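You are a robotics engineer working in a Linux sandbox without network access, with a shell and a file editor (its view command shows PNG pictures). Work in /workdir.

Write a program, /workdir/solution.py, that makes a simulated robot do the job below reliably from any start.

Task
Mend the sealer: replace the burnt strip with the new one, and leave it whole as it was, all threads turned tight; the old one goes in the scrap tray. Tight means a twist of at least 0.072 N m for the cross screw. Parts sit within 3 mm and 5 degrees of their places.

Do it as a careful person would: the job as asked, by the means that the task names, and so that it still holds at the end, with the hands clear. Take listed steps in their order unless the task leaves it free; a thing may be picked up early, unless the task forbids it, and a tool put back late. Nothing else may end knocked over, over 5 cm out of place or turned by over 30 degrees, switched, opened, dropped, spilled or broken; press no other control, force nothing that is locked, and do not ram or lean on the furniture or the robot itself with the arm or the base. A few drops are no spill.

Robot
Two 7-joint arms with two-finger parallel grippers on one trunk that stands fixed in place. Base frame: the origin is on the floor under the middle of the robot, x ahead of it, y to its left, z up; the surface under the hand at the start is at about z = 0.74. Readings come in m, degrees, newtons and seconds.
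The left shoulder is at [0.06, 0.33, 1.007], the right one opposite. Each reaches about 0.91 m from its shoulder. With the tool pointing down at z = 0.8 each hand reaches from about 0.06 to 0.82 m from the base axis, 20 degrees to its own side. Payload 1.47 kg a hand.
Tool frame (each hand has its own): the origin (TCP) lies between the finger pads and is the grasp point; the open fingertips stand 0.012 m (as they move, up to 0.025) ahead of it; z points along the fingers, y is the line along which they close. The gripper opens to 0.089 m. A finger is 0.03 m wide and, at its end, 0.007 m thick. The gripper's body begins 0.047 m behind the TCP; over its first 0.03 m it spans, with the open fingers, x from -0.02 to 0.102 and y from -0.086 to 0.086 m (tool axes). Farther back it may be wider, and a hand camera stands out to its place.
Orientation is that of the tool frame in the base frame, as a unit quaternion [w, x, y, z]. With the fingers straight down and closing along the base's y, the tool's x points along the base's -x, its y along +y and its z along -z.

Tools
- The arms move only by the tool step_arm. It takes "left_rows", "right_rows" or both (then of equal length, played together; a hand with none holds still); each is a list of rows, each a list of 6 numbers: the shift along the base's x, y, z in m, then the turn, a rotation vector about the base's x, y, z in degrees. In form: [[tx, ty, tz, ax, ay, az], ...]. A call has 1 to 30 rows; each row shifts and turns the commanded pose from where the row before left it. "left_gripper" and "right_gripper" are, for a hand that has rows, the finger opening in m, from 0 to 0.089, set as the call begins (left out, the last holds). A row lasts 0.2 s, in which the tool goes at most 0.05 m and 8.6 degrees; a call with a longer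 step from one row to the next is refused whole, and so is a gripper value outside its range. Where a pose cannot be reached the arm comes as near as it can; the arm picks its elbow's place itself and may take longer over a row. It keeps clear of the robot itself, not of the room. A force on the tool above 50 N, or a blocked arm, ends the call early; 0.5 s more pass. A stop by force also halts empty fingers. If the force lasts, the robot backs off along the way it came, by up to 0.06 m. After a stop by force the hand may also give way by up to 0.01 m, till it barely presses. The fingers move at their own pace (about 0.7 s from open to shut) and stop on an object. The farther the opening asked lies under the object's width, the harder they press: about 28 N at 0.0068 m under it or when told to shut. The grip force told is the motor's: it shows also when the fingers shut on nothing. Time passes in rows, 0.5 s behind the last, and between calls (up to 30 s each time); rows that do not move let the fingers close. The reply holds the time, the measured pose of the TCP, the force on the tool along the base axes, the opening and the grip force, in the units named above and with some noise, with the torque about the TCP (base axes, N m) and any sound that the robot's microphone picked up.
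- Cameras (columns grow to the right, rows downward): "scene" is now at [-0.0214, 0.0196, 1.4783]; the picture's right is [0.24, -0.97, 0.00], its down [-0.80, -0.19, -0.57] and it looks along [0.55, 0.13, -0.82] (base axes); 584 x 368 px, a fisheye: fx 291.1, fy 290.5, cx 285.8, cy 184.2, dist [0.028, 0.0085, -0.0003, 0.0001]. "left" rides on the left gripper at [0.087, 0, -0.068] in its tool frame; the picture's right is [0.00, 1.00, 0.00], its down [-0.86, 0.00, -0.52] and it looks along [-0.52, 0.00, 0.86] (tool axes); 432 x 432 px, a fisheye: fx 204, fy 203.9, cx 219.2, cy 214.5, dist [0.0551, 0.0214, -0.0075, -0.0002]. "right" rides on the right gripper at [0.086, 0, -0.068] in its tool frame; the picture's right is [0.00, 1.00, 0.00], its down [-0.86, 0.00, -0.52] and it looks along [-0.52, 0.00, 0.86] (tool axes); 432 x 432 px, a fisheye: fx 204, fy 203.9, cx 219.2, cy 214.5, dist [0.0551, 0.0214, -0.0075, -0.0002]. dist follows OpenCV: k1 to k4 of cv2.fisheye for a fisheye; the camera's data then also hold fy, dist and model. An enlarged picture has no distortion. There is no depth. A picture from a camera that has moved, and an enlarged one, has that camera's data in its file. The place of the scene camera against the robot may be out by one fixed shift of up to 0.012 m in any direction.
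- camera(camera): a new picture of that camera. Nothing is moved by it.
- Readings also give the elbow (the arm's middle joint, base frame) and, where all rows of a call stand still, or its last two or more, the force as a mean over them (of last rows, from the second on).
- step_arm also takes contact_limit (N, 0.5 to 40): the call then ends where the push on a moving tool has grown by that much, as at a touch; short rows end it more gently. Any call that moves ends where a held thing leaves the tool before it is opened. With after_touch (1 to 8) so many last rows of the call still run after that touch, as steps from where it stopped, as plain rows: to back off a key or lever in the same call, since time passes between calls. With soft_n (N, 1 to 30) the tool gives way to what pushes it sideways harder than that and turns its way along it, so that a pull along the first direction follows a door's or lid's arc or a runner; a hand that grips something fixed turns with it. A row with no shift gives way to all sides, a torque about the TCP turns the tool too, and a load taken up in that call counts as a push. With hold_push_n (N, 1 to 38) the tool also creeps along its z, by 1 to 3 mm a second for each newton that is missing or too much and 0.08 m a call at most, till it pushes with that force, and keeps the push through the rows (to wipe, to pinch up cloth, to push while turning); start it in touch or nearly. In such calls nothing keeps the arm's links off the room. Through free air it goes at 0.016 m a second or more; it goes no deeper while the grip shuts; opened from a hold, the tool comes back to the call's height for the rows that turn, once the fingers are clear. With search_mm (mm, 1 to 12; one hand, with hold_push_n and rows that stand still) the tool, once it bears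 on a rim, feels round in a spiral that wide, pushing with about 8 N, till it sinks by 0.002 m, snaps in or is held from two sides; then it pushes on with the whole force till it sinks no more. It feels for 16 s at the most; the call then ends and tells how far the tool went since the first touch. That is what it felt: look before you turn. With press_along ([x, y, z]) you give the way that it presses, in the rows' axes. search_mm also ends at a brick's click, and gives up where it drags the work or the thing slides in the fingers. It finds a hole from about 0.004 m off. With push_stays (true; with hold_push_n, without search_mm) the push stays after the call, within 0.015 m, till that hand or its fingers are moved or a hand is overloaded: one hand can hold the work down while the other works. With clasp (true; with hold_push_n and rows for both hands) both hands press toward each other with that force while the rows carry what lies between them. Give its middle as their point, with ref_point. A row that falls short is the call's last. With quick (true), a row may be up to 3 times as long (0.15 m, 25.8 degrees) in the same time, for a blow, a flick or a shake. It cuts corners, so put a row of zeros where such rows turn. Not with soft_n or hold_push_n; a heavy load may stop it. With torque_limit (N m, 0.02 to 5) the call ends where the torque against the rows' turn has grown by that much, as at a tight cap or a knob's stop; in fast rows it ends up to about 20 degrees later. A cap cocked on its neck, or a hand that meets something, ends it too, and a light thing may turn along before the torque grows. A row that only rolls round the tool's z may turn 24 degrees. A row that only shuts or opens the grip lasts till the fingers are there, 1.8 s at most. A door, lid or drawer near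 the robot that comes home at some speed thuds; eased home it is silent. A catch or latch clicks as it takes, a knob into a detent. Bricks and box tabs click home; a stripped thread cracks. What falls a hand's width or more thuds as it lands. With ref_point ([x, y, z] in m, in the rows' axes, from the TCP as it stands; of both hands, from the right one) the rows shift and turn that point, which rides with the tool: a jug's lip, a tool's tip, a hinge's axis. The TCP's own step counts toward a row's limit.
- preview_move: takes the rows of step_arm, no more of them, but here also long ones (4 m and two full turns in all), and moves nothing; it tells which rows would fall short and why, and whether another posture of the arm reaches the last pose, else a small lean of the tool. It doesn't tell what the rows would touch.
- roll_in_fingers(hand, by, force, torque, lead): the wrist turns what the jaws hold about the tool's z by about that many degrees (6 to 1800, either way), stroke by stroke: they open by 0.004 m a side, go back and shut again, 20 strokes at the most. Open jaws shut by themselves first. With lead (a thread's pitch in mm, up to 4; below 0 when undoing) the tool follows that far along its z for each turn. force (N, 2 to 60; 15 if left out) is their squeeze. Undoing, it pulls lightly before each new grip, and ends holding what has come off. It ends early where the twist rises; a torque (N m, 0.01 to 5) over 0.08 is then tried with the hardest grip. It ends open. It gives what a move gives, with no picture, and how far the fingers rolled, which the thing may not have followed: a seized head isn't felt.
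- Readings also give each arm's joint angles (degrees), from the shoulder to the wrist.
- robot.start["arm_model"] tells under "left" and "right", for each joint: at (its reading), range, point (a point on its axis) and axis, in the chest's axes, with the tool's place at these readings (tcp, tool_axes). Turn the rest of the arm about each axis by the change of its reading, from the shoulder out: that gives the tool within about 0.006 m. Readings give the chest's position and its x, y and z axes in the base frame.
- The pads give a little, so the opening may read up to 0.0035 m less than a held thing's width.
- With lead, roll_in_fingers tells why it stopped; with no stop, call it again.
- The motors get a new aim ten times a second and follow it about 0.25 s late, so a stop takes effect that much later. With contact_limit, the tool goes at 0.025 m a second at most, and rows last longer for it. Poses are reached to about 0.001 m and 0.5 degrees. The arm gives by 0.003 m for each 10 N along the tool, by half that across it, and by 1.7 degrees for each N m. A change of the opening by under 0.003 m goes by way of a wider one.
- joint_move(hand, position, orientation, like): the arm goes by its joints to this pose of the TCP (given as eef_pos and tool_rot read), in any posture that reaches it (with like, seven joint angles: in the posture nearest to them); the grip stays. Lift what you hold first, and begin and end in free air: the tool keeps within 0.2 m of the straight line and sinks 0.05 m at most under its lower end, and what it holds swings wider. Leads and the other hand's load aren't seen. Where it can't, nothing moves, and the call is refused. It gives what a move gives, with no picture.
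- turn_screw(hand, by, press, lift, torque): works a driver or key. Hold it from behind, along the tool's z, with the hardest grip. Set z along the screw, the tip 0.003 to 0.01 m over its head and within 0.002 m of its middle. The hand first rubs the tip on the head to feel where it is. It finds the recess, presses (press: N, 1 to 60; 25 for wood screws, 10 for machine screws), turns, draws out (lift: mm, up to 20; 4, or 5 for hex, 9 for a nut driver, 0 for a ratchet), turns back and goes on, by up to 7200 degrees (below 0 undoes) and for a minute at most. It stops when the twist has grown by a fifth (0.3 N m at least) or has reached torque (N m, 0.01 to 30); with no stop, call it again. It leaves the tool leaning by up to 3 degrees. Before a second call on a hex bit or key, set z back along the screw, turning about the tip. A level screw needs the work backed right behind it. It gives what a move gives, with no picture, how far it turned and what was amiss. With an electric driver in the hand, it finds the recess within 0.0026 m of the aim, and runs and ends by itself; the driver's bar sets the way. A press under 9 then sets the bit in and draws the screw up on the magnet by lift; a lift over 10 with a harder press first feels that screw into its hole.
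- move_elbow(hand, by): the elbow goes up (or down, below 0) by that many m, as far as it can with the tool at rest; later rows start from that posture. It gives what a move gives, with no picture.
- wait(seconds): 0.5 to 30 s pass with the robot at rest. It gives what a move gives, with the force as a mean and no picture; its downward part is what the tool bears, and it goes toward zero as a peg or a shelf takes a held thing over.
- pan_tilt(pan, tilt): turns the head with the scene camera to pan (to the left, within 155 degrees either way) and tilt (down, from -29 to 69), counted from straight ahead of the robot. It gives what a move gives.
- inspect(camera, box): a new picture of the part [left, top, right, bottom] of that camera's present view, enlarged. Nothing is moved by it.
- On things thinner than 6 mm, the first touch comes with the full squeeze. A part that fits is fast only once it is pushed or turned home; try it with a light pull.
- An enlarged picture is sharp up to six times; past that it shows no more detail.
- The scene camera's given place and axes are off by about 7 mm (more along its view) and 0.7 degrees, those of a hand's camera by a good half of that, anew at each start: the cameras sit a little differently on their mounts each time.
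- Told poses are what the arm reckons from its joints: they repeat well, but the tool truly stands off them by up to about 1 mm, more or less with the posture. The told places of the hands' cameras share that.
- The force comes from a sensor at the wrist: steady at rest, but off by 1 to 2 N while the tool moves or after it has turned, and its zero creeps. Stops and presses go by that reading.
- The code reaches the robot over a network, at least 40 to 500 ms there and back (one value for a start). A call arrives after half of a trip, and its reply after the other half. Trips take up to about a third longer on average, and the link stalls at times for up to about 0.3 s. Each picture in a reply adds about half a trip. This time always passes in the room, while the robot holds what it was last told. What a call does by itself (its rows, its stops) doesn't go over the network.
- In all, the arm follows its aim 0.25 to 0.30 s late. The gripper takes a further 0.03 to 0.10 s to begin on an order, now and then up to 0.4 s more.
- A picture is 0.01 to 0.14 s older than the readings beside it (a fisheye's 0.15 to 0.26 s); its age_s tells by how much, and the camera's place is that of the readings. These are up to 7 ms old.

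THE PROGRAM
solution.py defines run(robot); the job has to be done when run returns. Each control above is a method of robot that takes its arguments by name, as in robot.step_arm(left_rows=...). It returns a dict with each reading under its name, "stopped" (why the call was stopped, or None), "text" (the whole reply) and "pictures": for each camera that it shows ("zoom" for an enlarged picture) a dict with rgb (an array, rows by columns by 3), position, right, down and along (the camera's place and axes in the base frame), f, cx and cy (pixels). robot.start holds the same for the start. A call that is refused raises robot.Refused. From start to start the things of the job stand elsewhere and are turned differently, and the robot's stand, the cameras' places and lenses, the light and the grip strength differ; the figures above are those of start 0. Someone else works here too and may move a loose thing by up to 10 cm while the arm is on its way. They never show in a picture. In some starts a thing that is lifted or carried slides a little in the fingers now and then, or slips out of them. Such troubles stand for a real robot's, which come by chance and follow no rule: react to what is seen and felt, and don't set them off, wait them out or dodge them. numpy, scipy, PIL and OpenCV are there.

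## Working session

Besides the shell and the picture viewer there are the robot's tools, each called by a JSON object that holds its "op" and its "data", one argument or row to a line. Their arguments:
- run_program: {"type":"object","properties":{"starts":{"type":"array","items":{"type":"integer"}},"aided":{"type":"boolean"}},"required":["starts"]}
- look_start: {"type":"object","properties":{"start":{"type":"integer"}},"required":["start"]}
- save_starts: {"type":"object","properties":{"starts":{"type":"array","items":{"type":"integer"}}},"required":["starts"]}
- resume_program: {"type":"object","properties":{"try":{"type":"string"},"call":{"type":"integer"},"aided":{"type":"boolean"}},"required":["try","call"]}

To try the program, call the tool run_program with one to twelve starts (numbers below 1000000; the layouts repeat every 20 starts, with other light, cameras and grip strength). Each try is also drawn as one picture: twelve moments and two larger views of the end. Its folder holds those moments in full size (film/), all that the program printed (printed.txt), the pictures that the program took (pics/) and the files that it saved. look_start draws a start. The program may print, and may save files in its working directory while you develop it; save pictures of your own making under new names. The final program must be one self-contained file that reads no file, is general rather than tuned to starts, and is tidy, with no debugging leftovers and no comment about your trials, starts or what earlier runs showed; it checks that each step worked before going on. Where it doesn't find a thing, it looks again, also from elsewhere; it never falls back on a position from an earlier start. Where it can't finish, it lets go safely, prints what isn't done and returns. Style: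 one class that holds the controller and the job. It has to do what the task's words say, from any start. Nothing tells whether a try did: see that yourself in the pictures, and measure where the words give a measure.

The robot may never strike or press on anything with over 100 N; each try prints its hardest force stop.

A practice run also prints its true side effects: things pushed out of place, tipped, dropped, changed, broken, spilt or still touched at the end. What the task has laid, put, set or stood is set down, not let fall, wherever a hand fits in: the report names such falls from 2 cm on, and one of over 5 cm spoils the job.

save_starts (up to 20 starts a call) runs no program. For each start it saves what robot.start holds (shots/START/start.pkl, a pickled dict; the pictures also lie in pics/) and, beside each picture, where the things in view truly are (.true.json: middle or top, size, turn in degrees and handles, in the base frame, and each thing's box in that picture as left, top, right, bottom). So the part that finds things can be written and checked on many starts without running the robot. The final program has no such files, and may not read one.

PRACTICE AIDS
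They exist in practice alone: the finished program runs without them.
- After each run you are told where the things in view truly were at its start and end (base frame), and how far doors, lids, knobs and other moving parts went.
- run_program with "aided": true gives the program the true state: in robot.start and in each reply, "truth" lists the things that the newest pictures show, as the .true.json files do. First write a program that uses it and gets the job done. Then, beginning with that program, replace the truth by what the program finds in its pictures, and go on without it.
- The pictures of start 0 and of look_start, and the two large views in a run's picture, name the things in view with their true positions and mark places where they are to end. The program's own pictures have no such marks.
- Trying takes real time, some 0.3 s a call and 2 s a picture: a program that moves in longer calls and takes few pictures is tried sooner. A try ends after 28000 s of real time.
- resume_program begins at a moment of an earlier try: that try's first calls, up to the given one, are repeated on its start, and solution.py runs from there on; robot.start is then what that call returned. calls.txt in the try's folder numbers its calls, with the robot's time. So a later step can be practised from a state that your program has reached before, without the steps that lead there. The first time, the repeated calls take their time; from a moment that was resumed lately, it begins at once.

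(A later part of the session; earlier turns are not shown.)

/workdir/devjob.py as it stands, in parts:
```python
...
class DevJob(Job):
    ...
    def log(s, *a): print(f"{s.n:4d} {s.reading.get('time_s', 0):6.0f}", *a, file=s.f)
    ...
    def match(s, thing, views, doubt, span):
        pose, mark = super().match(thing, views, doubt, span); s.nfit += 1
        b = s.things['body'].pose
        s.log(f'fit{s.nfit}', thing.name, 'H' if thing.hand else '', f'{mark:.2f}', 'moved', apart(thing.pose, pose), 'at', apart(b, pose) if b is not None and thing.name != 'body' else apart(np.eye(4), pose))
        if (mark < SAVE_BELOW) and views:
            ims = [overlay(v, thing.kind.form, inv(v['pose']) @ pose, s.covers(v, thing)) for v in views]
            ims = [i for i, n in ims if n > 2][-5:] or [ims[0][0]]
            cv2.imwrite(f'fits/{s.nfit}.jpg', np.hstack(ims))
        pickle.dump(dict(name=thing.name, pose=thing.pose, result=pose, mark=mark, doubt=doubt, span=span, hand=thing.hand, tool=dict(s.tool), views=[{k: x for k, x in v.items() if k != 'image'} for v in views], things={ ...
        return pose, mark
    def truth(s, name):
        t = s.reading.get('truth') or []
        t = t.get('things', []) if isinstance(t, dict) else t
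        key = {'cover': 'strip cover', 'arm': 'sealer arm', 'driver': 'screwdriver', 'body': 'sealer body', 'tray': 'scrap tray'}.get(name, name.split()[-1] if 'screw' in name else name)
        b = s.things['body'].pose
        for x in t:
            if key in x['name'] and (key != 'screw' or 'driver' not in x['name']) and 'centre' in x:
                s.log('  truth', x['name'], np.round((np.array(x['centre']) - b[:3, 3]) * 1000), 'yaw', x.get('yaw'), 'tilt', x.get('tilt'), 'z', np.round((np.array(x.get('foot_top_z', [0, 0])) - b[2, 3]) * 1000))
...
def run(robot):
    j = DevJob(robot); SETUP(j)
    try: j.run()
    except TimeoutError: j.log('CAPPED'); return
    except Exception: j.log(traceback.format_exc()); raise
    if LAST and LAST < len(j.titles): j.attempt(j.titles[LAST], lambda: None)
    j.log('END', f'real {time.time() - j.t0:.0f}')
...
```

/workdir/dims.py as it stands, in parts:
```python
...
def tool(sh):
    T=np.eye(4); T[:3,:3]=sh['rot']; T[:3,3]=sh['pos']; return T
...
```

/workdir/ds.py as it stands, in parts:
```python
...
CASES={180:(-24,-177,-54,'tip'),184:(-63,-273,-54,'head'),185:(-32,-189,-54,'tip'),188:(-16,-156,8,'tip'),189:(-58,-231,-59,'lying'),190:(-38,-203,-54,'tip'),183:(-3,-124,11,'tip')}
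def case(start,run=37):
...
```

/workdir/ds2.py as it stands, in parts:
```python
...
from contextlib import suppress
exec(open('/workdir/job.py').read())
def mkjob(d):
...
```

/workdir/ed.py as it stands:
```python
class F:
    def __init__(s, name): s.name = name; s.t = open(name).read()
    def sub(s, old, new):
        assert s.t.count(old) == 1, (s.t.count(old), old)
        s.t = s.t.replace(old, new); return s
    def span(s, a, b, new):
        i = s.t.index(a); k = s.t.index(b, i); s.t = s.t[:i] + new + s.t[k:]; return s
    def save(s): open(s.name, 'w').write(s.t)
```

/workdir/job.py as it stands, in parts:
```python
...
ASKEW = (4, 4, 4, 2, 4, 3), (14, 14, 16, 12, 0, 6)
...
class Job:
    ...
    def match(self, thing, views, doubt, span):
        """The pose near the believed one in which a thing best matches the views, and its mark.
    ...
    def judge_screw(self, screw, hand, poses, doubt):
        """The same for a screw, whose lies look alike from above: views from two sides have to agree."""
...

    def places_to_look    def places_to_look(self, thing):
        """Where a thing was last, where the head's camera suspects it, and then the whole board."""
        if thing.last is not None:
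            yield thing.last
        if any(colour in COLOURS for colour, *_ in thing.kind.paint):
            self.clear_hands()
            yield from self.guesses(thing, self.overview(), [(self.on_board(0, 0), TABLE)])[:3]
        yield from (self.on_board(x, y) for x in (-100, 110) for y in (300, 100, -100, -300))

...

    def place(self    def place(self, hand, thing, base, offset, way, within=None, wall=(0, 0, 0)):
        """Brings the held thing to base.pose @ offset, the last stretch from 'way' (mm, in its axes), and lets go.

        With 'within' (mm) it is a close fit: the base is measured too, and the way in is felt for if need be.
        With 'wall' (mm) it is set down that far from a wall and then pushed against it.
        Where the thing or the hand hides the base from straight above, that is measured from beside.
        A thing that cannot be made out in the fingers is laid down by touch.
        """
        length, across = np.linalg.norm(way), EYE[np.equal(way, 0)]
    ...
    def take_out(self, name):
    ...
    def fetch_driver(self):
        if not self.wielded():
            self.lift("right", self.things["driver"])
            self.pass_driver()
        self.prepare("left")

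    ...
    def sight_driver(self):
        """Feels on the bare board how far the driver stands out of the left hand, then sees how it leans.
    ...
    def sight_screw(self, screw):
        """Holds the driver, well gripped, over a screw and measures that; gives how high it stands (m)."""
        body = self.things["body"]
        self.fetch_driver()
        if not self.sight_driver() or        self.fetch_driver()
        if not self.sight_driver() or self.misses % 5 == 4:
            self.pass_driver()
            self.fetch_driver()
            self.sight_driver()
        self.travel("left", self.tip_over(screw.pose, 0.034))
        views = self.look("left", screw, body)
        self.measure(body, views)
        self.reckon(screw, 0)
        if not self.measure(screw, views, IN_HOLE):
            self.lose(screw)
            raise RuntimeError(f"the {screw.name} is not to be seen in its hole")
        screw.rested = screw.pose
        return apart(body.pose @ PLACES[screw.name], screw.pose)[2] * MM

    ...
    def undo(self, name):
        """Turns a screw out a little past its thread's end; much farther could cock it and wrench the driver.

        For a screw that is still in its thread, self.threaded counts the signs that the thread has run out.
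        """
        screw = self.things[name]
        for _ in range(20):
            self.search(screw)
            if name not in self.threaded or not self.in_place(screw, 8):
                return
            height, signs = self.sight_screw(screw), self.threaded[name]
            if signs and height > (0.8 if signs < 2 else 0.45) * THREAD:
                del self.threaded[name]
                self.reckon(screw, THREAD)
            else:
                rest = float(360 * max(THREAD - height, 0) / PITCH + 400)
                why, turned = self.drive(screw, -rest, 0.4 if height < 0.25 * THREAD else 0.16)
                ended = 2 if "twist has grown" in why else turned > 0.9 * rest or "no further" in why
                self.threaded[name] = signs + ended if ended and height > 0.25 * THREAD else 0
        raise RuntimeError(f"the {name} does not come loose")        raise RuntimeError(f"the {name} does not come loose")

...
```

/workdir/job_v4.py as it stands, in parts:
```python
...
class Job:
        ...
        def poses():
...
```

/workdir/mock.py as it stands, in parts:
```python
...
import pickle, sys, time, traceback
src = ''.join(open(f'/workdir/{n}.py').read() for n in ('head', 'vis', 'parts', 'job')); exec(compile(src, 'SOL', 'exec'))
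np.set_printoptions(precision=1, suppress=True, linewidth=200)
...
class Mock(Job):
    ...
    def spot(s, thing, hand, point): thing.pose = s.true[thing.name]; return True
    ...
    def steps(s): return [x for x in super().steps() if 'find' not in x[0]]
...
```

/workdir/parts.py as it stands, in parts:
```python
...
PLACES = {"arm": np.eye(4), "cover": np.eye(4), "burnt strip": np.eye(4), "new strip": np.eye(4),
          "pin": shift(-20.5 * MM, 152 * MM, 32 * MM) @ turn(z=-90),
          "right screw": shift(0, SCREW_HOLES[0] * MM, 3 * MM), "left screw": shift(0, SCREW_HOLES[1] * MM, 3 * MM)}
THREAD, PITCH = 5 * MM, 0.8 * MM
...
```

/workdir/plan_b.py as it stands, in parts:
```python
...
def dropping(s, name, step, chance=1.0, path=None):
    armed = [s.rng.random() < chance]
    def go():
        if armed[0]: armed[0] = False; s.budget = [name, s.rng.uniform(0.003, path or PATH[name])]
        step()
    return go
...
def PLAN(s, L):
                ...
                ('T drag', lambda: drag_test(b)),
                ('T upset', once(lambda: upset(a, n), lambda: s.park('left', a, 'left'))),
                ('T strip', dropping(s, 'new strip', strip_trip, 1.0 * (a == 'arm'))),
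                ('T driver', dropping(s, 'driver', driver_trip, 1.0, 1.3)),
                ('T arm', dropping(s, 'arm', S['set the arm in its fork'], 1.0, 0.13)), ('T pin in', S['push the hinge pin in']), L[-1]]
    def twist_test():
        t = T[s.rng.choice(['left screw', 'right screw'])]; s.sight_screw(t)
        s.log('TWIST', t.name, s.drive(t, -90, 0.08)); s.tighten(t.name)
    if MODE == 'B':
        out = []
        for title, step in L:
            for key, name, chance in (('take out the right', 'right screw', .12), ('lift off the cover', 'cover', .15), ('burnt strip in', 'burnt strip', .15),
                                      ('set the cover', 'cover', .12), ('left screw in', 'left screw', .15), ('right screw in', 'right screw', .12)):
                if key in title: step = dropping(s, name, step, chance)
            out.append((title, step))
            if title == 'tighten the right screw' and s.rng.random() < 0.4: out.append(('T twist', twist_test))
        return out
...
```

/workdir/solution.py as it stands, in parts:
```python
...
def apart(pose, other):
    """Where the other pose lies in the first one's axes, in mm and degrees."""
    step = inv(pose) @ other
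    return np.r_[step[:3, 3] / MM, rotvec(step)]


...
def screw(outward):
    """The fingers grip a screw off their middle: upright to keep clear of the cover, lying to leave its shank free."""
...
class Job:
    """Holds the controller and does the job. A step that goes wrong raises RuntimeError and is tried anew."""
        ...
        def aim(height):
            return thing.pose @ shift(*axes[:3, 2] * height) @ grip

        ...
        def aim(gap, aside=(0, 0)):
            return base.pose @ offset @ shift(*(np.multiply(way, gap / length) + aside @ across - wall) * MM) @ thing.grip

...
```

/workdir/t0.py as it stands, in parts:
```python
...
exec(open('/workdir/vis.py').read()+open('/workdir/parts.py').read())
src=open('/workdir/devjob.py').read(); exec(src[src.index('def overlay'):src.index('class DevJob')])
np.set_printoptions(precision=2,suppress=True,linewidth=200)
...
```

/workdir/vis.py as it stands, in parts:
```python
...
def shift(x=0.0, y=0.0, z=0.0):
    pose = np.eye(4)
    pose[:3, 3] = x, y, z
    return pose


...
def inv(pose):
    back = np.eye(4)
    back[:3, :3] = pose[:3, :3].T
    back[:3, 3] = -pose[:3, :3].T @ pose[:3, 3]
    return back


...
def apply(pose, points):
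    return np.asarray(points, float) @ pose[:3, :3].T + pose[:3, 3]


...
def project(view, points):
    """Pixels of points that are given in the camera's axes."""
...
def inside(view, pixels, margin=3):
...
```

```bash
cd /workdir && cat > /tmp/e2.py <<'EOF'
import sys; sys.path.insert(0,'/workdir')
from ed import F
f=F('/workdir/job.py')
f.sub('''    def places_to_look    def places_to_look''','''    def places_to_look''')
f.sub('''    def place(self    def place(self''','''    def place(self''')
f.sub('''        self.fetch_driver()
        if not self.sight_driver() or        self.fetch_driver()
''','''        self.fetch_driver()
''')
f.sub('''come loose")        raise RuntimeError(f"the {name} does not come loose")''','''come loose")''')
f.save()
f=F('/workdir/devjob.py')
f.sub('''        pose, mark = super().match(thing, views, doubt, span); s.nfit += 1
''','''        pose, mark = super().match(thing, views, doubt, span)
        if getattr(s, 'quiet', 0):
            if np.any(span): s.jviews = views; s.jmarks.append([])
            else: s.jmarks[-1].append(round(mark, 2))
            return pose, mark
        s.nfit += 1
''')
f.sub('''    def truth(s, name):''','''    def judge_screw(s, screw, hand, poses, doubt):
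        s.quiet = 1; s.jmarks = []; s.jviews = []; t = time.time()
        try: pose, mark = super().judge_screw(screw, hand, poses, doubt)
        finally: s.quiet = 0
        s.nfit += 1; b = s.things['body'].pose; k = int(np.argmax([sum(sorted(m)[-2:]) for m in s.jmarks]))
        s.log(f'JUDGE fit{s.nfit}', hand, f'{mark:.2f}', 'lie', k, 'of', len(poses), s.jmarks[k], 'from', np.round(apart(b, poses[0])[:3]), 'at', np.round(apart(b, pose)[:3]), 'askew' * (doubt is ASKEW), f'{time.time() - t:.0f}s')
        pickle.dump(dict(name=screw.name, pose=poses[0], poses=poses, result=pose, mark=mark, doubt=doubt[0], span=doubt[1], hand=None, tool=dict(s.tool), views=[{k: x for k, x in v.items() if k != 'image'} for v in s.jviews], things={n: t.pose for n, t in s.things.items() if t.pose is not None and t is not screw}), open(f'fits/{s.nfit}.pkl', 'wb'))
        s.jviews = []
        return pose, mark
    def unthread(s, hand, screw):
        n = s.n; r = super().unthread(hand, screw); s.log('UNTHREAD', screw.name, r, 'calls', s.n - n); return r
    def truth(s, name):''')
f.save()
f=F('/workdir/plan_b.py')
f.sub('''    if MODE == 'B':''','''    if MODE == 'C':
        return [(title, dropping(s, 'left screw', step, .25) if 'left screw in' in title else dropping(s, 'right screw', step, .6) if 'right screw in' in title else step) for title, step in L]
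    if MODE == 'B':''')
f.save()
EOF
python3 /tmp/e2.py; cat build.sh; cat mock.py | head -70; ./build.sh && python3 -m pyflakes solution.py; time python3 mock.py 2>&1 | tail -5
```

```text
#!/bin/bash
# ./build.sh            -> final program ; ./build.sh "RESUME=None; LAST=4" [plan.py] -> with dev hooks
cd /workdir
if [ -z "$1" ]; then cat head.py vis.py parts.py job.py > solution.py
else (cat head.py vis.py parts.py job.py; echo; echo "RESUME=None; SYNC=False; CAP=4500; LAST=None; SAVE_BELOW=0.72; LETGO=False; TRIES=3; $1"; cat devjob.py $2) > solution.py; fi
python3 -c "import solution"
"""Offline check of the control flow: perfect arms, no physics, fits return what is believed."""
import pickle, sys, time, traceback
src = ''.join(open(f'/workdir/{n}.py').read() for n in ('head', 'vis', 'parts', 'job')); exec(compile(src, 'SOL', 'exec'))
np.set_printoptions(precision=1, suppress=True, linewidth=200)
class Robot:
    class Refused(Exception): pass
    def __init__(s, n): s.start = pickle.load(open(f'/workdir/shots/{n}/start.pkl', 'rb'))
class Mock(Job):
    def __init__(s, n, B):
        super().__init__(Robot(n)); s.T = dict(s.tool); s.w = {h: 89 for h in SIDE}; s.rows = 0; s.true = {}; s.width = 0; s.verbose = False
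        body = s.things['body']; body.pose = s.anchor = shift(B[0] * MM, B[1] * MM, .814); s.correction = {h: np.zeros(6) for h in SIDE}
        for name in set(PLACES) - {'new strip'}: s.things[name].pose = s.things[name].rested = body.pose @ PLACES[name]
        s.things['fixtures'].pose = body.pose
        for name, at, lie in (('new strip', (-130, 270), 1), ('tray', (78, -335), 0), ('driver', (-141, -349), 0), ('left holder', (-61, -260), 0), ('right holder', (-61, -305), 0)):
            s.things[name].pose = s.on_board(*at) @ KINDS[name].lies[lie]
        s.driver_home = s.things['driver'].pose
    def call(s, control, **k):
        r = dict(stopped=None, turned=0)
        for h in SIDE:
            for row in k.get(h + '_rows', ()):
                assert np.linalg.norm(row[:3]) <= .05 and np.linalg.norm(row[3:]) <= 8.6, row
                p = s.T[h][:3, 3] + row[:3]; s.T[h] = turn(*row[3:]) @ s.T[h]; s.T[h][:3, 3] = p; s.rows += 1
            if h + '_gripper' in k:
                assert 0 <= k[h + '_gripper'] <= .089; s.w[h] = k[h + '_gripper'] / MM or s.width
            r.update({h + '_eef_pos': s.T[h][:3, 3].copy(), h + '_tool_rot': np.roll(Rotation.from_matrix(s.T[h][:3, :3]).as_quat(), 1), h + '_opening': s.w[h] * MM,
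                      h + '_joint angles': [*POSTURE[:6], POSTURE[6] + s.swivel(h, s.T[h])]})
        if control == 'turn_screw':
            r.update(turned=k['by'] if k['by'] < 0 else 10, stopped=None if k['by'] < 0 else 'the twist has grown')
            s.screw.pose = s.things['body'].pose @ PLACES[s.screw.name] @ shift(z=THREAD * (k['by'] < 0))
        s.note(r); return r
    def drive(s, screw, *a): s.screw = screw; return super().drive(screw, *a)
    def glide(s, hand, goal, pace=.03, touch=None, exact=True):
        who = sys._getframe(1).f_code.co_name
        if who == 'sight_driver' and touch: super().glide(hand, raised(goal, .045)); return True
        if who == 'feel_in' and pace < .002 and s.stuck: s.stuck -= 1; super().glide(hand, raised(goal, .008)); return True
        super().glide(hand, goal, pace, touch, exact); return who == 'place' and pace == .001
    stuck = 0
    def reach_for(s, hand, thing, grip, by_feel):
        s.width = s.top_face(thing, thing.pose)[1]
        if s.verbose: print('   reach', hand, thing.name, apart(s.things['body'].pose, thing.pose), s.width)
        super().reach_for(hand, thing, grip, by_feel)
    def hand_over(s, thing, grip, width):
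        s.width = width; super().hand_over(thing, grip, width)
        if s.verbose: print('   over', thing.name, thing.hand, thing.grip[:3, 2], thing.grip[:3, 3] * 1000, width)
    def shove(s, hand, thing, start, way, pressing):
        up = abs(thing.pose[2, 2 if 'screw' in thing.name else 1]) > .7 or thing.name == 'arm' and .5 < thing.pose[2, 2] < .9
        s.width = 0; s.true[thing.name] = shift(*thing.pose[:2, 3] + way[:2], BOARD_TOP) @ KINDS[thing.name].lies[0] if up else shift(*(way / 1.7 if pressing else way - .007 * unit(way))) @ thing.pose
        if s.verbose: print('   shove', hand, thing.name, way * 1000, apart(s.things['body'].pose, start @ DOWN), pressing)
        super().shove(hand, thing, start, way, pressing)
    def snap(s, *a): s.settled = True; return None
    def match(s, thing, views, doubt, span): return thing.pose, .95
    def spot(s, thing, hand, point): thing.pose = s.true[thing.name]; return True
    def release(s, hand, thing, pose):
        super().release(hand, thing, pose)
        if s.verbose: print('   released', hand, thing.name, apart(s.things['body'].pose, pose))
    def steps(s): return [x for x in super().steps() if 'find' not in x[0]]
if __name__ == '__main__':
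    for B in ():
        m = Mock(0, B); t = time.time(); m.run(); print(B, m.rows * .2, 's of rows', round(time.time() - t), 's')
    def case(upto, name, pose, then, B=(402, 30)):
        m = Mock(0, B)
        for title, step in m.steps()[:upto]: step()
        m.verbose = True; t = m.things[name]; t.rested = t.pose; t.pose = m.on_board(*pose[:3]) @ pose[3](t.kind); print(name, pose[:3]); t0 = time.time()
        try: then(m)
        except Exception: traceback.print_exc(limit=-3)
        print('   ', round(time.time() - t0, 1), 's')
    up = lambda k: k.lies[0]
    case(2, 'arm', (-74, 0, 0, up), lambda m: m.install('left', 'arm'))
    case(2, 'arm', (-105, 0, 5, lambda k: k.upsets[0]), lambda m: m.install('left', 'arm'))
    case(2, 'arm', (-105, 0, 5, lambda k: k.upsets[2]), lambda m: m.install('left', 'arm'))
   released right new strip [0. 0. 0. 0. 0. 0.]
   reach right cover [ 140. -180.  -62.    0.    0.    0.] 28
   released right cover [0. 0. 0. 0. 0. 0.]
None
    0.5 s
python3.13: No module named pyflakes

real	0m34.721s
user	0m34.811s
sys	0m0.077s
```

```bash
cd /workdir && cat > /tmp/m1.py <<'EOF'
import sys; sys.path.insert(0,'/workdir')
import mock; from mock import *
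import ds
m=Mock(0,(402,30)); m.run(); print(m.rows*.2, m.threaded)
# stuck unthread
m=Mock(0,(402,30))
for title,step in m.steps()[:5]: step()
oc=m.call
def call(control,**k):
    r=oc(control,**k)
    if 'ref_point' in k:
        print([round(sum(x[i] for x in k['right_rows']),4) for i in (2,5)],np.round(k['ref_point'],4),end='; ')
        m.reading['right_ft_force']=[0,0,-3. if any(x[2]>0 or x[5] for x in k['right_rows']) else 0]
    return r
m.call=call
try: m.take_out('right screw')
except RuntimeError as e: print(e, m.threaded)
# spot with real views
for s in (190,185):
    d,views=ds.case(s); m=Mock(0,(402,30))
    for n,p in d['things'].items(): m.things[n].pose=p
    B=d['things']['body']; t=m.things['right screw']; t.pose=None; t.rested=B@PLACES['right screw']@shift(z=THREAD)
    wide=[v for v in views if v['lens']['f']<760][:4]; it=iter(wide)
    def snap(h,point=None,size=None):
        if size==0.2: return next(it)
        return max(views,key=lambda v:v['lens']['f']*inside(v,project(v,apply(inv(v['pose']),point)),50))
    m.snap=snap; m.match=lambda *a: Job.match(m,*a); m.T['right']=m.tool['right']=m.aim['right']=d['tool']['right']
    js=m.judge_screw
    def j(*a):
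        t0=time.time(); r=js(*a); print('  ',apart(B,a[2][0])[:3],apart(B,r[0])[:3],round(r[1],2),round(time.time()-t0)); return r
    m.judge_screw=j
    print(Job.spot(m,t,'right',d['tool']['right'][:3,3]*(1,1,0)+(0,0,.752)),ds.CASES[s])
EOF
python3 /tmp/m1.py
```

```text
The sealer is mended.
510.20000000000005 {}
[0.0, 0.0] [ 0.    0.01 -0.02]; [0.0025, 0.0] [ 0.    0.01 -0.02]; [0.0, 7.0] [ 0.    0.01 -0.02]; [0.0, -14.0] [-0.    0.01 -0.02]; [0.0, 14.0] [ 0.    0.01 -0.02]; [-0.0025, 0.0] [-0.    0.01 -0.02]; [0.0, -14.0] [-0.    0.01 -0.02]; [0.0, 0.0] [ 0.    0.01 -0.02]; [0.0025, 0.0] [ 0.    0.01 -0.02]; [0.0, 14.0] [ 0.    0.01 -0.02]; [-0.0025, 0.0] [-0.    0.01 -0.02]; [0.0, -14.0] [-0.    0.01 -0.02]; [0.0, 0.0] [ 0.    0.01 -0.02]; [0.0025, 0.0] [ 0.    0.01 -0.02]; [0.0, 14.0] [ 0.    0.01 -0.02]; [-0.0025, 0.0] [-0.    0.01 -0.02]; [0.0, -14.0] [-0.    0.01 -0.02]; [0.0, 0.0] [ 0.    0.01 -0.02]; [0.0025, 0.0] [ 0.    0.01 -0.02]; [0.0, 14.0] [ 0.    0.01 -0.02]; [0.0, -14.0] [-0.    0.01 -0.02]; [0.0, 14.0] [ 0.    0.01 -0.02]; [-0.0025, 0.0] [-0.    0.01 -0.02]; [0.0, -14.0] [-0.    0.01 -0.02]; the right screw does not come free {'right screw': 0}
   [   0. -118.    8.] [ -12.38 -125.9     8.  ] 0.26 1
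   [ -45.5 -203.   -57.5] [ -38.48 -205.7   -58.  ] 0.64 14
   [  -1.5 -116.5    7.5] [   9.37 -107.69    7.5 ] 0.49 13
   [ -10.5 -151.     4.5] [   0.66 -154.62   12.  ] 0.65 12
   [-45.  -95.5   4.5] [-41.16 -98.64   4.  ] 0.41 12
   [ -75.5 -261.5  -57.5] [ -62.64 -267.88  -57.5 ] 0.5 11
   [   0. -118.    8.] [   2.1  -117.55   -5.71] 0.0 0
True (-38, -203, -54, 'tip')
   [   0. -118.    8.] [ -13.07 -123.86    8.  ] 0.23 1
   [  -1.5 -115.     7.5] [   8.73 -105.83    7.5 ] 0.46 13
   [-45.  -91.    4.5] [ -41.54 -100.31    4.  ] 0.38 12
   [ -12.  -149.5    4.5] [  -2.6  -154.32    4.5 ] 0.5 11
   [ -39.5 -186.5  -57.5] [ -32.21 -188.9   -58.  ] 0.59 12
   [-45.5 -84.5 -57.5] [-35.38 -79.62 -57.5 ] 0.38 11
   [ -45.5 -128.   -57.5] [ -37.75 -136.01  -57.5 ] 0.56 10
   [ -39.  -172.     4.5] [ -39.33 -173.66   12.  ] 0.52 12
   [ -37.5 -161.5    4.5] [ -39.32 -173.63   12.  ] 0.47 12
   [   0. -118.    8.] [   3.91 -117.27  -17.95] 0.0 0
False (-32, -189, -54, 'tip')
```

```bash
cd /workdir && ./build.sh "MODE='C'; CAP=6000; TRIES=4; SAVE_BELOW=0.6" plan_b.py; df -h /workdir | tail -1
```

```text
/dev/vda        252G   19G   64G  23% /
```

{"op": "run_program", "data": {
  "starts": [200,201,202,203,204,205,206,207,208,209,213,215],
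  "aided": true
}}

```text
start 200: the program ran to its end; ended at 4475 s after 1727 calls; force stops 0; side effects: none; picture: runs/038_start200/film.png
truly, at the start (base frame, m): new strip middle [0.272, 0.3, 0.764], turned -90.0 degrees; strip cover middle [0.402, 0.03, 0.82], turned -90.0 degrees; sealer arm middle [0.402, 0.027, 0.851], turned -90.0 degrees; hinge pin middle [0.395, 0.182, 0.846], turned -90.0 degrees; sealer scrap top [0.48, -0.305, 0.756], turned -90.0 degrees; sealer body middle [0.4, 0.03, 0.805], turned -90.0 degrees; leaflet middle [0.635, 0.2, 0.885], turned -90.0 degrees; sealer board middle [0.467, 0.0, 0.754], turned -90.0 degrees; cross screwdriver middle [0.262, -0.27, 0.767], turned 90.0 degrees
truly, at the end (base frame, m): new strip middle [0.403, 0.03, 0.818], turned -90.0 degrees; strip cover middle [0.402, 0.03, 0.82], turned -90.0 degrees; sealer arm middle [0.298, 0.017, 0.773], turned -90.0 degrees; hinge pin middle [0.397, 0.308, 0.761], turned -91.0 degrees; cross screw middle [0.315, -0.077, 0.755], turned 112.0 degrees; cross screw middle [0.343, -0.229, 0.764], turned 146.0 degrees; burnt strip middle [0.48, -0.305, 0.76], turned -91.0 degrees; sealer scrap top [0.48, -0.305, 0.756], turned -90.0 degrees; sealer body middle [0.401, 0.03, 0.805], turned -90.0 degrees; sealer board middle [0.467, 0.0, 0.754], turned -90.0 degrees; cross screwdriver middle [0.261, -0.272, 0.767], turned 90.0 degrees; scrap tray middle [0.48, -0.305, 0.762], turned -90.0 degrees; leaflet middle [0.635, 0.2, 0.885], turned -90.0 degrees
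Trying to set the left screw in: the left screw slipped out of the fingers.
Trying to set the left screw in: the left screw lies out of reach.
Trying to set the left screw in: the left screw lies out of reach.
Gave up: the left screw lies out of reach. Not done: set the left screw in; set the right screw in; tighten the left screw; tighten the right screw; put the driver back; set the arm in its fork; push the hinge pin in; clear the hands.

start 201: the program ran to its end; ended at 2383 s after 1231 calls; force stops 0; side effects: none; picture: runs/038_start201/film.png
truly, at the start (base frame, m): new strip middle [0.272, 0.35, 0.764], turned -90.0 degrees; strip cover middle [0.402, 0.08, 0.82], turned -90.0 degrees; sealer arm middle [0.402, 0.077, 0.851], turned -90.0 degrees; hinge pin middle [0.395, 0.232, 0.846], turned -90.0 degrees; sealer scrap top [0.48, -0.255, 0.756], turned -90.0 degrees; sealer body middle [0.4, 0.08, 0.805], turned -90.0 degrees; leaflet middle [0.635, 0.25, 0.885], turned -90.0 degrees; cross screwdriver middle [0.262, -0.22, 0.767], turned 90.0 degrees; scrap tray middle [0.48, -0.255, 0.762], turned -90.0 degrees; sealer board middle [0.467, 0.05, 0.754], turned -90.0 degrees
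truly, at the end (base frame, m): strip cover middle [0.403, 0.08, 0.82], turned -90.0 degrees; sealer arm middle [0.402, 0.078, 0.851], turned -90.0 degrees; hinge pin middle [0.396, 0.232, 0.846], turned -90.0 degrees; cross screw middle [0.403, 0.198, 0.813], turned -118.0 degrees; burnt strip middle [0.478, -0.255, 0.76], turned -90.0 degrees; sealer scrap top [0.48, -0.255, 0.756], turned -90.0 degrees; cross screwdriver middle [0.265, -0.22, 0.767], turned 89.0 degrees; scrap tray middle [0.48, -0.255, 0.762], turned -90.0 degrees; leaflet middle [0.635, 0.25, 0.885], turned -90.0 degrees
Trying to set the left screw in: the left screw slipped out of the fingers.
The sealer is mended.

start 202: the program ran to its end; ended at 2955 s after 1527 calls; force stops 0; side effects: sealer arm is still touched; picture: runs/038_start202/film.png
truly, at the start (base frame, m): new strip middle [0.322, 0.3, 0.764], turned -90.0 degrees; strip cover middle [0.452, 0.03, 0.82], turned -90.0 degrees; sealer arm middle [0.452, 0.027, 0.851], turned -90.0 degrees; hinge pin middle [0.445, 0.182, 0.846], turned -90.0 degrees; sealer scrap top [0.53, -0.305, 0.756], turned -90.0 degrees; sealer body middle [0.45, 0.03, 0.805], turned -90.0 degrees; leaflet middle [0.685, 0.2, 0.885], turned -90.0 degrees; sealer board middle [0.517, 0.0, 0.754], turned -90.0 degrees; cross screwdriver middle [0.312, -0.27, 0.767], turned 90.0 degrees; scrap tray middle [0.53, -0.305, 0.762], turned -90.0 degrees
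truly, at the end (base frame, m): strip cover middle [0.453, 0.029, 0.82], turned -90.0 degrees; sealer arm middle [0.452, 0.02, 0.884], turned -90.0 degrees; hinge pin middle [0.448, 0.305, 0.761], turned -90.0 degrees; burnt strip middle [0.53, -0.305, 0.76], turned -90.0 degrees; sealer scrap top [0.53, -0.305, 0.756], turned -90.0 degrees; sealer body middle [0.451, 0.03, 0.805], turned -90.0 degrees; sealer board middle [0.517, 0.0, 0.754], turned -90.0 degrees; leaflet middle [0.685, 0.2, 0.885], turned -90.0 degrees; cross screwdriver middle [0.312, -0.269, 0.767], turned 90.0 degrees; scrap tray middle [0.53, -0.305, 0.762], turned -90.0 degrees
Trying to push the hinge pin in: the pin stopped 36.4 mm short of its place.
Trying to push the hinge pin in: the pin stopped 36.5 mm short of its place.
Trying to push the hinge pin in: the arm has not met its stop.
Trying to push the hinge pin in: the arm stopped 6.5 mm short of its place.
Gave up: the arm stopped 6.5 mm short of its place. Not done: push the hinge pin in; clear the hands.

start 203: the program ran to its end; ended at 455 s after 289 calls; force stops 0; side effects: sealer driver is still touched; picture: runs/038_start203/film.png
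truly, at the start (base frame, m): new strip middle [0.272, 0.25, 0.764], turned -90.0 degrees; strip cover middle [0.402, -0.02, 0.82], turned -90.0 degrees; sealer arm middle [0.402, -0.023, 0.851], turned -90.0 degrees; hinge pin middle [0.395, 0.132, 0.846], turned -90.0 degrees; sealer scrap top [0.48, -0.355, 0.756], turned -90.0 degrees; sealer body middle [0.4, -0.02, 0.805], turned -90.0 degrees; sealer board middle [0.467, -0.05, 0.754], turned -90.0 degrees; scrap tray middle [0.48, -0.355, 0.762], turned -90.0 degrees; cross screwdriver middle [0.262, -0.32, 0.767], turned 90.0 degrees; leaflet middle [0.635, 0.15, 0.885], turned -90.0 degrees
truly, at the end (base frame, m): new strip middle [0.272, 0.25, 0.764], turned -90.0 degrees; strip cover middle [0.402, -0.02, 0.82], turned -90.0 degrees; sealer arm middle [0.298, -0.032, 0.773], turned -90.0 degrees; hinge pin middle [0.396, 0.252, 0.761], turned -89.0 degrees; cross screw middle [0.402, 0.098, 0.813], turned -90.0 degrees; sealer scrap top [0.48, -0.355, 0.756], turned -90.0 degrees; cross screwdriver middle [0.46, -0.054, 0.922], turned -111.0 degrees; sealer body middle [0.401, -0.02, 0.805], turned -90.0 degrees; sealer board middle [0.467, -0.05, 0.754], turned -90.0 degrees; leaflet middle [0.635, 0.15, 0.885], turned -90.0 degrees; scrap tray middle [0.48, -0.355, 0.762], turned -90.0 degrees
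Trying to undo the right screw: the left arm fell short of its aim.
Trying to undo the right screw: the left arm fell short of its aim.
Trying to undo the right screw: the right hand missed the driver.
Trying to undo the right screw: the left arm fell short of its aim.
Gave up: the left arm fell short of its aim. Not done: undo the right screw; undo the left screw; lay the driver down; take out the right screw; take out the left screw; lift off the cover; lay the burnt strip in the scrap tray; set the new strip on its pegs; set the cover on; set the left screw in; set the right screw in; tighten the left screw; tighten the right screw; put the driver back; set the arm in its fork; push the hinge pin in; clear the hands.

start 204: the program ran to its end; ended at 3749 s after 1535 calls; force stops 0; side effects: none; picture: runs/038_start204/film.png
truly, at the start (base frame, m): new strip middle [0.272, 0.3, 0.764], turned -90.0 degrees; strip cover middle [0.402, 0.03, 0.82], turned -90.0 degrees; sealer arm middle [0.402, 0.027, 0.851], turned -90.0 degrees; hinge pin middle [0.395, 0.182, 0.846], turned -90.0 degrees; sealer scrap top [0.48, -0.305, 0.756], turned -90.0 degrees; sealer body middle [0.401, 0.03, 0.805], turned -90.0 degrees; cross screwdriver middle [0.262, -0.27, 0.767], turned 90.0 degrees; scrap tray middle [0.48, -0.305, 0.762], turned -90.0 degrees; sealer board middle [0.467, 0.0, 0.754], turned -90.0 degrees; leaflet middle [0.635, 0.2, 0.885], turned -90.0 degrees
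truly, at the end (base frame, m): strip cover middle [0.403, 0.03, 0.82], turned -90.0 degrees; sealer arm middle [0.402, 0.026, 0.851], turned -90.0 degrees; hinge pin middle [0.396, 0.181, 0.846], turned -90.0 degrees; cross screw middle [0.402, 0.148, 0.813], turned -126.0 degrees; burnt strip middle [0.48, -0.308, 0.76], turned -91.0 degrees; sealer scrap top [0.48, -0.305, 0.756], turned -90.0 degrees; cross screwdriver middle [0.262, -0.269, 0.767], turned 90.0 degrees; scrap tray middle [0.48, -0.305, 0.762], turned -90.0 degrees
Trying to set the left screw in: the left screw slipped out of the fingers.
The sealer is mended.

start 205: the program ran to its end; ended at 1669 s after 890 calls; force stops 0; side effects: sealer body is still touched; picture: runs/038_start205/film.png
truly, at the start (base frame, m): new strip middle [0.272, 0.25, 0.764], turned -90.0 degrees; strip cover middle [0.402, -0.02, 0.82], turned -90.0 degrees; sealer arm middle [0.402, -0.023, 0.851], turned -90.0 degrees; hinge pin middle [0.395, 0.132, 0.846], turned -90.0 degrees; sealer scrap top [0.48, -0.355, 0.756], turned -90.0 degrees; sealer body middle [0.4, -0.02, 0.805], turned -90.0 degrees; scrap tray middle [0.48, -0.355, 0.762], turned -90.0 degrees; cross screwdriver middle [0.262, -0.32, 0.767], turned 90.0 degrees; sealer board middle [0.467, -0.05, 0.754], turned -90.0 degrees; leaflet middle [0.635, 0.15, 0.885], turned -90.0 degrees
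truly, at the end (base frame, m): new strip middle [0.402, -0.02, 0.818], turned -90.0 degrees; strip cover middle [0.403, -0.019, 0.82], turned -90.0 degrees; sealer arm middle [0.296, -0.032, 0.773], turned -90.0 degrees; hinge pin middle [0.396, 0.253, 0.761], turned -90.0 degrees; cross screw middle [0.3, -0.242, 0.755], turned 61.0 degrees; burnt strip middle [0.478, -0.356, 0.76], turned -90.0 degrees; sealer scrap top [0.48, -0.355, 0.756], turned -90.0 degrees; cross screwdriver middle [0.263, -0.319, 0.767], turned 90.0 degrees; sealer body middle [0.401, -0.02, 0.805], turned -90.0 degrees; sealer board middle [0.467, -0.05, 0.754], turned -90.0 degrees; scrap tray middle [0.48, -0.355, 0.762], turned -90.0 degrees; leaflet middle [0.635, 0.15, 0.885], turned -90.0 degrees
Trying to set the right screw in: the right screw slipped out of the fingers.
Trying to set the right screw in: the left hand has met something on its way.
Trying to set the right screw in: the left hand has met something on its way.
Trying to set the right screw in: the left hand has met something on its way.
Gave up: the left hand has met something on its way. Not done: set the right screw in; tighten the left screw; tighten the right screw; put the driver back; set the arm in its fork; push the hinge pin in; clear the hands.

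start 206: the program ran to its end; ended at 3852 s after 1675 calls; force stops 0; side effects: none; picture: runs/038_start206/film.png
truly, at the start (base frame, m): new strip middle [0.322, 0.3, 0.764], turned -90.0 degrees; strip cover middle [0.452, 0.03, 0.82], turned -90.0 degrees; sealer arm middle [0.452, 0.027, 0.851], turned -90.0 degrees; hinge pin middle [0.445, 0.182, 0.846], turned -90.0 degrees; sealer scrap top [0.53, -0.305, 0.756], turned -90.0 degrees; sealer body middle [0.451, 0.03, 0.805], turned -90.0 degrees; cross screwdriver middle [0.312, -0.27, 0.767], turned 90.0 degrees; leaflet middle [0.685, 0.2, 0.885], turned -90.0 degrees; sealer board middle [0.517, 0.0, 0.754], turned -90.0 degrees
truly, at the end (base frame, m): strip cover middle [0.453, 0.029, 0.82], turned -90.0 degrees; sealer arm middle [0.452, 0.027, 0.851], turned -90.0 degrees; hinge pin middle [0.446, 0.181, 0.846], turned -89.0 degrees; cross screw middle [0.452, 0.148, 0.813], turned -167.0 degrees; burnt strip middle [0.528, -0.306, 0.76], turned -90.0 degrees; sealer scrap top [0.53, -0.305, 0.756], turned -90.0 degrees; cross screwdriver middle [0.312, -0.27, 0.767], turned 90.0 degrees; scrap tray middle [0.53, -0.305, 0.762], turned -90.0 degrees
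Trying to take out the right screw: the right screw does not come free.
Trying to set the right screw in: the right screw slipped out of the fingers.
The sealer is mended.

start 207: the program ran to its end; ended at 3547 s after 1424 calls; force stops 0; side effects: none; picture: runs/038_start207/film.png
truly, at the start (base frame, m): new strip middle [0.272, 0.4, 0.764], turned -90.0 degrees; strip cover middle [0.402, 0.13, 0.82], turned -90.0 degrees; sealer arm middle [0.402, 0.127, 0.851], turned -90.0 degrees; hinge pin middle [0.395, 0.282, 0.846], turned -90.0 degrees; sealer scrap top [0.48, -0.205, 0.756], turned -90.0 degrees; leaflet middle [0.635, 0.3, 0.885], turned -90.0 degrees; sealer body middle [0.401, 0.13, 0.805], turned -90.0 degrees; sealer board middle [0.467, 0.1, 0.754], turned -90.0 degrees; cross screwdriver middle [0.262, -0.17, 0.767], turned 90.0 degrees; scrap tray middle [0.48, -0.205, 0.762], turned -90.0 degrees
truly, at the end (base frame, m): new strip middle [0.403, 0.13, 0.818], turned -90.0 degrees; strip cover middle [0.403, 0.129, 0.82], turned -90.0 degrees; sealer arm middle [0.298, 0.119, 0.773], turned -90.0 degrees; hinge pin middle [0.396, 0.403, 0.761], turned -90.0 degrees; cross screw middle [0.352, -0.141, 0.755], turned -70.0 degrees; cross screw middle [0.342, -0.13, 0.764], turned -166.0 degrees; burnt strip middle [0.48, -0.205, 0.76], turned -91.0 degrees; sealer scrap top [0.48, -0.205, 0.756], turned -90.0 degrees; sealer body middle [0.401, 0.13, 0.805], turned -90.0 degrees; sealer board middle [0.467, 0.1, 0.754], turned -90.0 degrees; scrap tray middle [0.48, -0.205, 0.762], turned -90.0 degrees; cross screwdriver middle [0.26, -0.171, 0.767], turned 90.0 degrees; leaflet middle [0.635, 0.3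, 0.885], turned -90.0 degrees
Trying to set the left screw in: the left screw slipped out of the fingers.
Trying to set the left screw in: the left screw lies out of reach.
Trying to set the left screw in: the left arm fell short of its aim.
Trying to set the left screw in: the left screw is nowhere to be seen.
Gave up: the left screw is nowhere to be seen. Not done: set the left screw in; set the right screw in; tighten the left screw; tighten the right screw; put the driver back; set the arm in its fork; push the hinge pin in; clear the hands.

start 208: the program ran to its end; ended at 3009 s after 1267 calls; force stops 0; side effects: none; picture: runs/038_start208/film.png
truly, at the start (base frame, m): new strip middle [0.272, 0.4, 0.764], turned -90.0 degrees; strip cover middle [0.402, 0.13, 0.82], turned -90.0 degrees; sealer arm middle [0.402, 0.127, 0.851], turned -90.0 degrees; hinge pin middle [0.395, 0.282, 0.846], turned -90.0 degrees; sealer scrap top [0.48, -0.205, 0.756], turned -90.0 degrees; sealer body middle [0.401, 0.13, 0.805], turned -90.0 degrees; leaflet middle [0.635, 0.3, 0.885], turned -90.0 degrees; sealer board middle [0.467, 0.1, 0.754], turned -90.0 degrees; cross screwdriver middle [0.262, -0.17, 0.767], turned 90.0 degrees
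truly, at the end (base frame, m): strip cover middle [0.402, 0.13, 0.82], turned -90.0 degrees; sealer arm middle [0.402, 0.128, 0.851], turned -90.0 degrees; hinge pin middle [0.396, 0.282, 0.846], turned -91.0 degrees; cross screw middle [0.402, 0.248, 0.813], turned -10.0 degrees; burnt strip middle [0.478, -0.207, 0.76], turned -90.0 degrees; sealer scrap top [0.48, -0.205, 0.756], turned -90.0 degrees; leaflet middle [0.635, 0.3, 0.885], turned -90.0 degrees; cross screwdriver middle [0.261, -0.17, 0.767], turned 90.0 degrees; scrap tray middle [0.48, -0.205, 0.762], turned -90.0 degrees
The sealer is mended.

start 209: the program ran to its end; ended at 2267 s after 1132 calls; force stops 0; side effects: none; picture: runs/038_start209/film.png
truly, at the start (base frame, m): new strip middle [0.272, 0.25, 0.764], turned -90.0 degrees; strip cover middle [0.402, -0.02, 0.82], turned -90.0 degrees; sealer arm middle [0.402, -0.023, 0.851], turned -90.0 degrees; hinge pin middle [0.395, 0.132, 0.846], turned -90.0 degrees; sealer scrap top [0.48, -0.355, 0.756], turned -90.0 degrees; sealer body middle [0.4, -0.02, 0.805], turned -90.0 degrees; leaflet middle [0.635, 0.15, 0.885], turned -90.0 degrees; cross screwdriver middle [0.262, -0.32, 0.767], turned 90.0 degrees; sealer board middle [0.467, -0.05, 0.754], turned -90.0 degrees; scrap tray middle [0.48, -0.355, 0.762], turned -90.0 degrees
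truly, at the end (base frame, m): strip cover middle [0.402, -0.02, 0.82], turned -90.0 degrees; sealer arm middle [0.401, -0.022, 0.851], turned -90.0 degrees; hinge pin middle [0.396, 0.132, 0.846], turned -89.0 degrees; cross screw middle [0.402, 0.098, 0.813], turned -84.0 degrees; burnt strip middle [0.48, -0.355, 0.76], turned -91.0 degrees; sealer scrap top [0.48, -0.355, 0.756], turned -90.0 degrees; cross screwdriver middle [0.263, -0.32, 0.767], turned 90.0 degrees; scrap tray middle [0.48, -0.355, 0.762], turned -90.0 degrees
The sealer is mended.

start 213: the program ran to its end; ended at 4653 s after 1841 calls; force stops 0; side effects: none; picture: runs/038_start213/film.png
truly, at the start (base frame, m): new strip middle [0.322, 0.35, 0.764], turned -90.0 degrees; strip cover middle [0.452, 0.08, 0.82], turned -90.0 degrees; sealer arm middle [0.452, 0.077, 0.851], turned -90.0 degrees; hinge pin middle [0.445, 0.232, 0.846], turned -90.0 degrees; sealer scrap top [0.53, -0.255, 0.756], turned -90.0 degrees; cross screwdriver middle [0.312, -0.22, 0.767], turned 90.0 degrees; sealer body middle [0.45, 0.08, 0.805], turned -90.0 degrees; scrap tray middle [0.53, -0.255, 0.762], turned -90.0 degrees; leaflet middle [0.685, 0.25, 0.885], turned -90.0 degrees; sealer board middle [0.517, 0.05, 0.754], turned -90.0 degrees
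truly, at the end (base frame, m): strip cover middle [0.453, 0.08, 0.82], turned -90.0 degrees; sealer arm middle [0.453, 0.077, 0.851], turned -90.0 degrees; hinge pin middle [0.446, 0.232, 0.846], turned -90.0 degrees; cross screw middle [0.453, 0.198, 0.813], turned 96.0 degrees; burnt strip middle [0.529, -0.256, 0.76], turned -90.0 degrees; sealer scrap top [0.53, -0.255, 0.756], turned -90.0 degrees; cross screwdriver middle [0.312, -0.22, 0.767], turned 90.0 degrees; scrap tray middle [0.53, -0.255, 0.762], turned -90.0 degrees
Trying to set the left screw in: the left screw slipped out of the fingers.
Trying to set the right screw in: the right screw slipped out of the fingers.
The sealer is mended.

start 215: the program ran to its end; ended at 2334 s after 1199 calls; force stops 0; side effects: none; picture: runs/038_start215/film.png
truly, at the start (base frame, m): new strip middle [0.372, 0.25, 0.764], turned -90.0 degrees; strip cover middle [0.502, -0.02, 0.82], turned -90.0 degrees; sealer arm middle [0.502, -0.023, 0.851], turned -90.0 degrees; hinge pin middle [0.495, 0.132, 0.846], turned -90.0 degrees; sealer scrap top [0.58, -0.355, 0.756], turned -90.0 degrees; sealer body middle [0.5, -0.02, 0.805], turned -90.0 degrees; leaflet middle [0.735, 0.15, 0.885], turned -90.0 degrees; cross screwdriver middle [0.362, -0.32, 0.767], turned 90.0 degrees; sealer board middle [0.567, -0.05, 0.754], turned -90.0 degrees
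truly, at the end (base frame, m): strip cover middle [0.502, -0.02, 0.82], turned -90.0 degrees; sealer arm middle [0.502, -0.022, 0.851], turned -90.0 degrees; hinge pin middle [0.496, 0.131, 0.846], turned -91.0 degrees; cross screw middle [0.502, 0.098, 0.813], turned 155.0 degrees; burnt strip middle [0.58, -0.355, 0.76], turned -90.0 degrees; sealer scrap top [0.58, -0.355, 0.756], turned -90.0 degrees; cross screwdriver middle [0.362, -0.32, 0.767], turned 89.0 degrees; scrap tray middle [0.58, -0.355, 0.762], turned -90.0 degrees
Trying to set the right screw in: the right screw slipped out of the fingers.
The sealer is mended.
```

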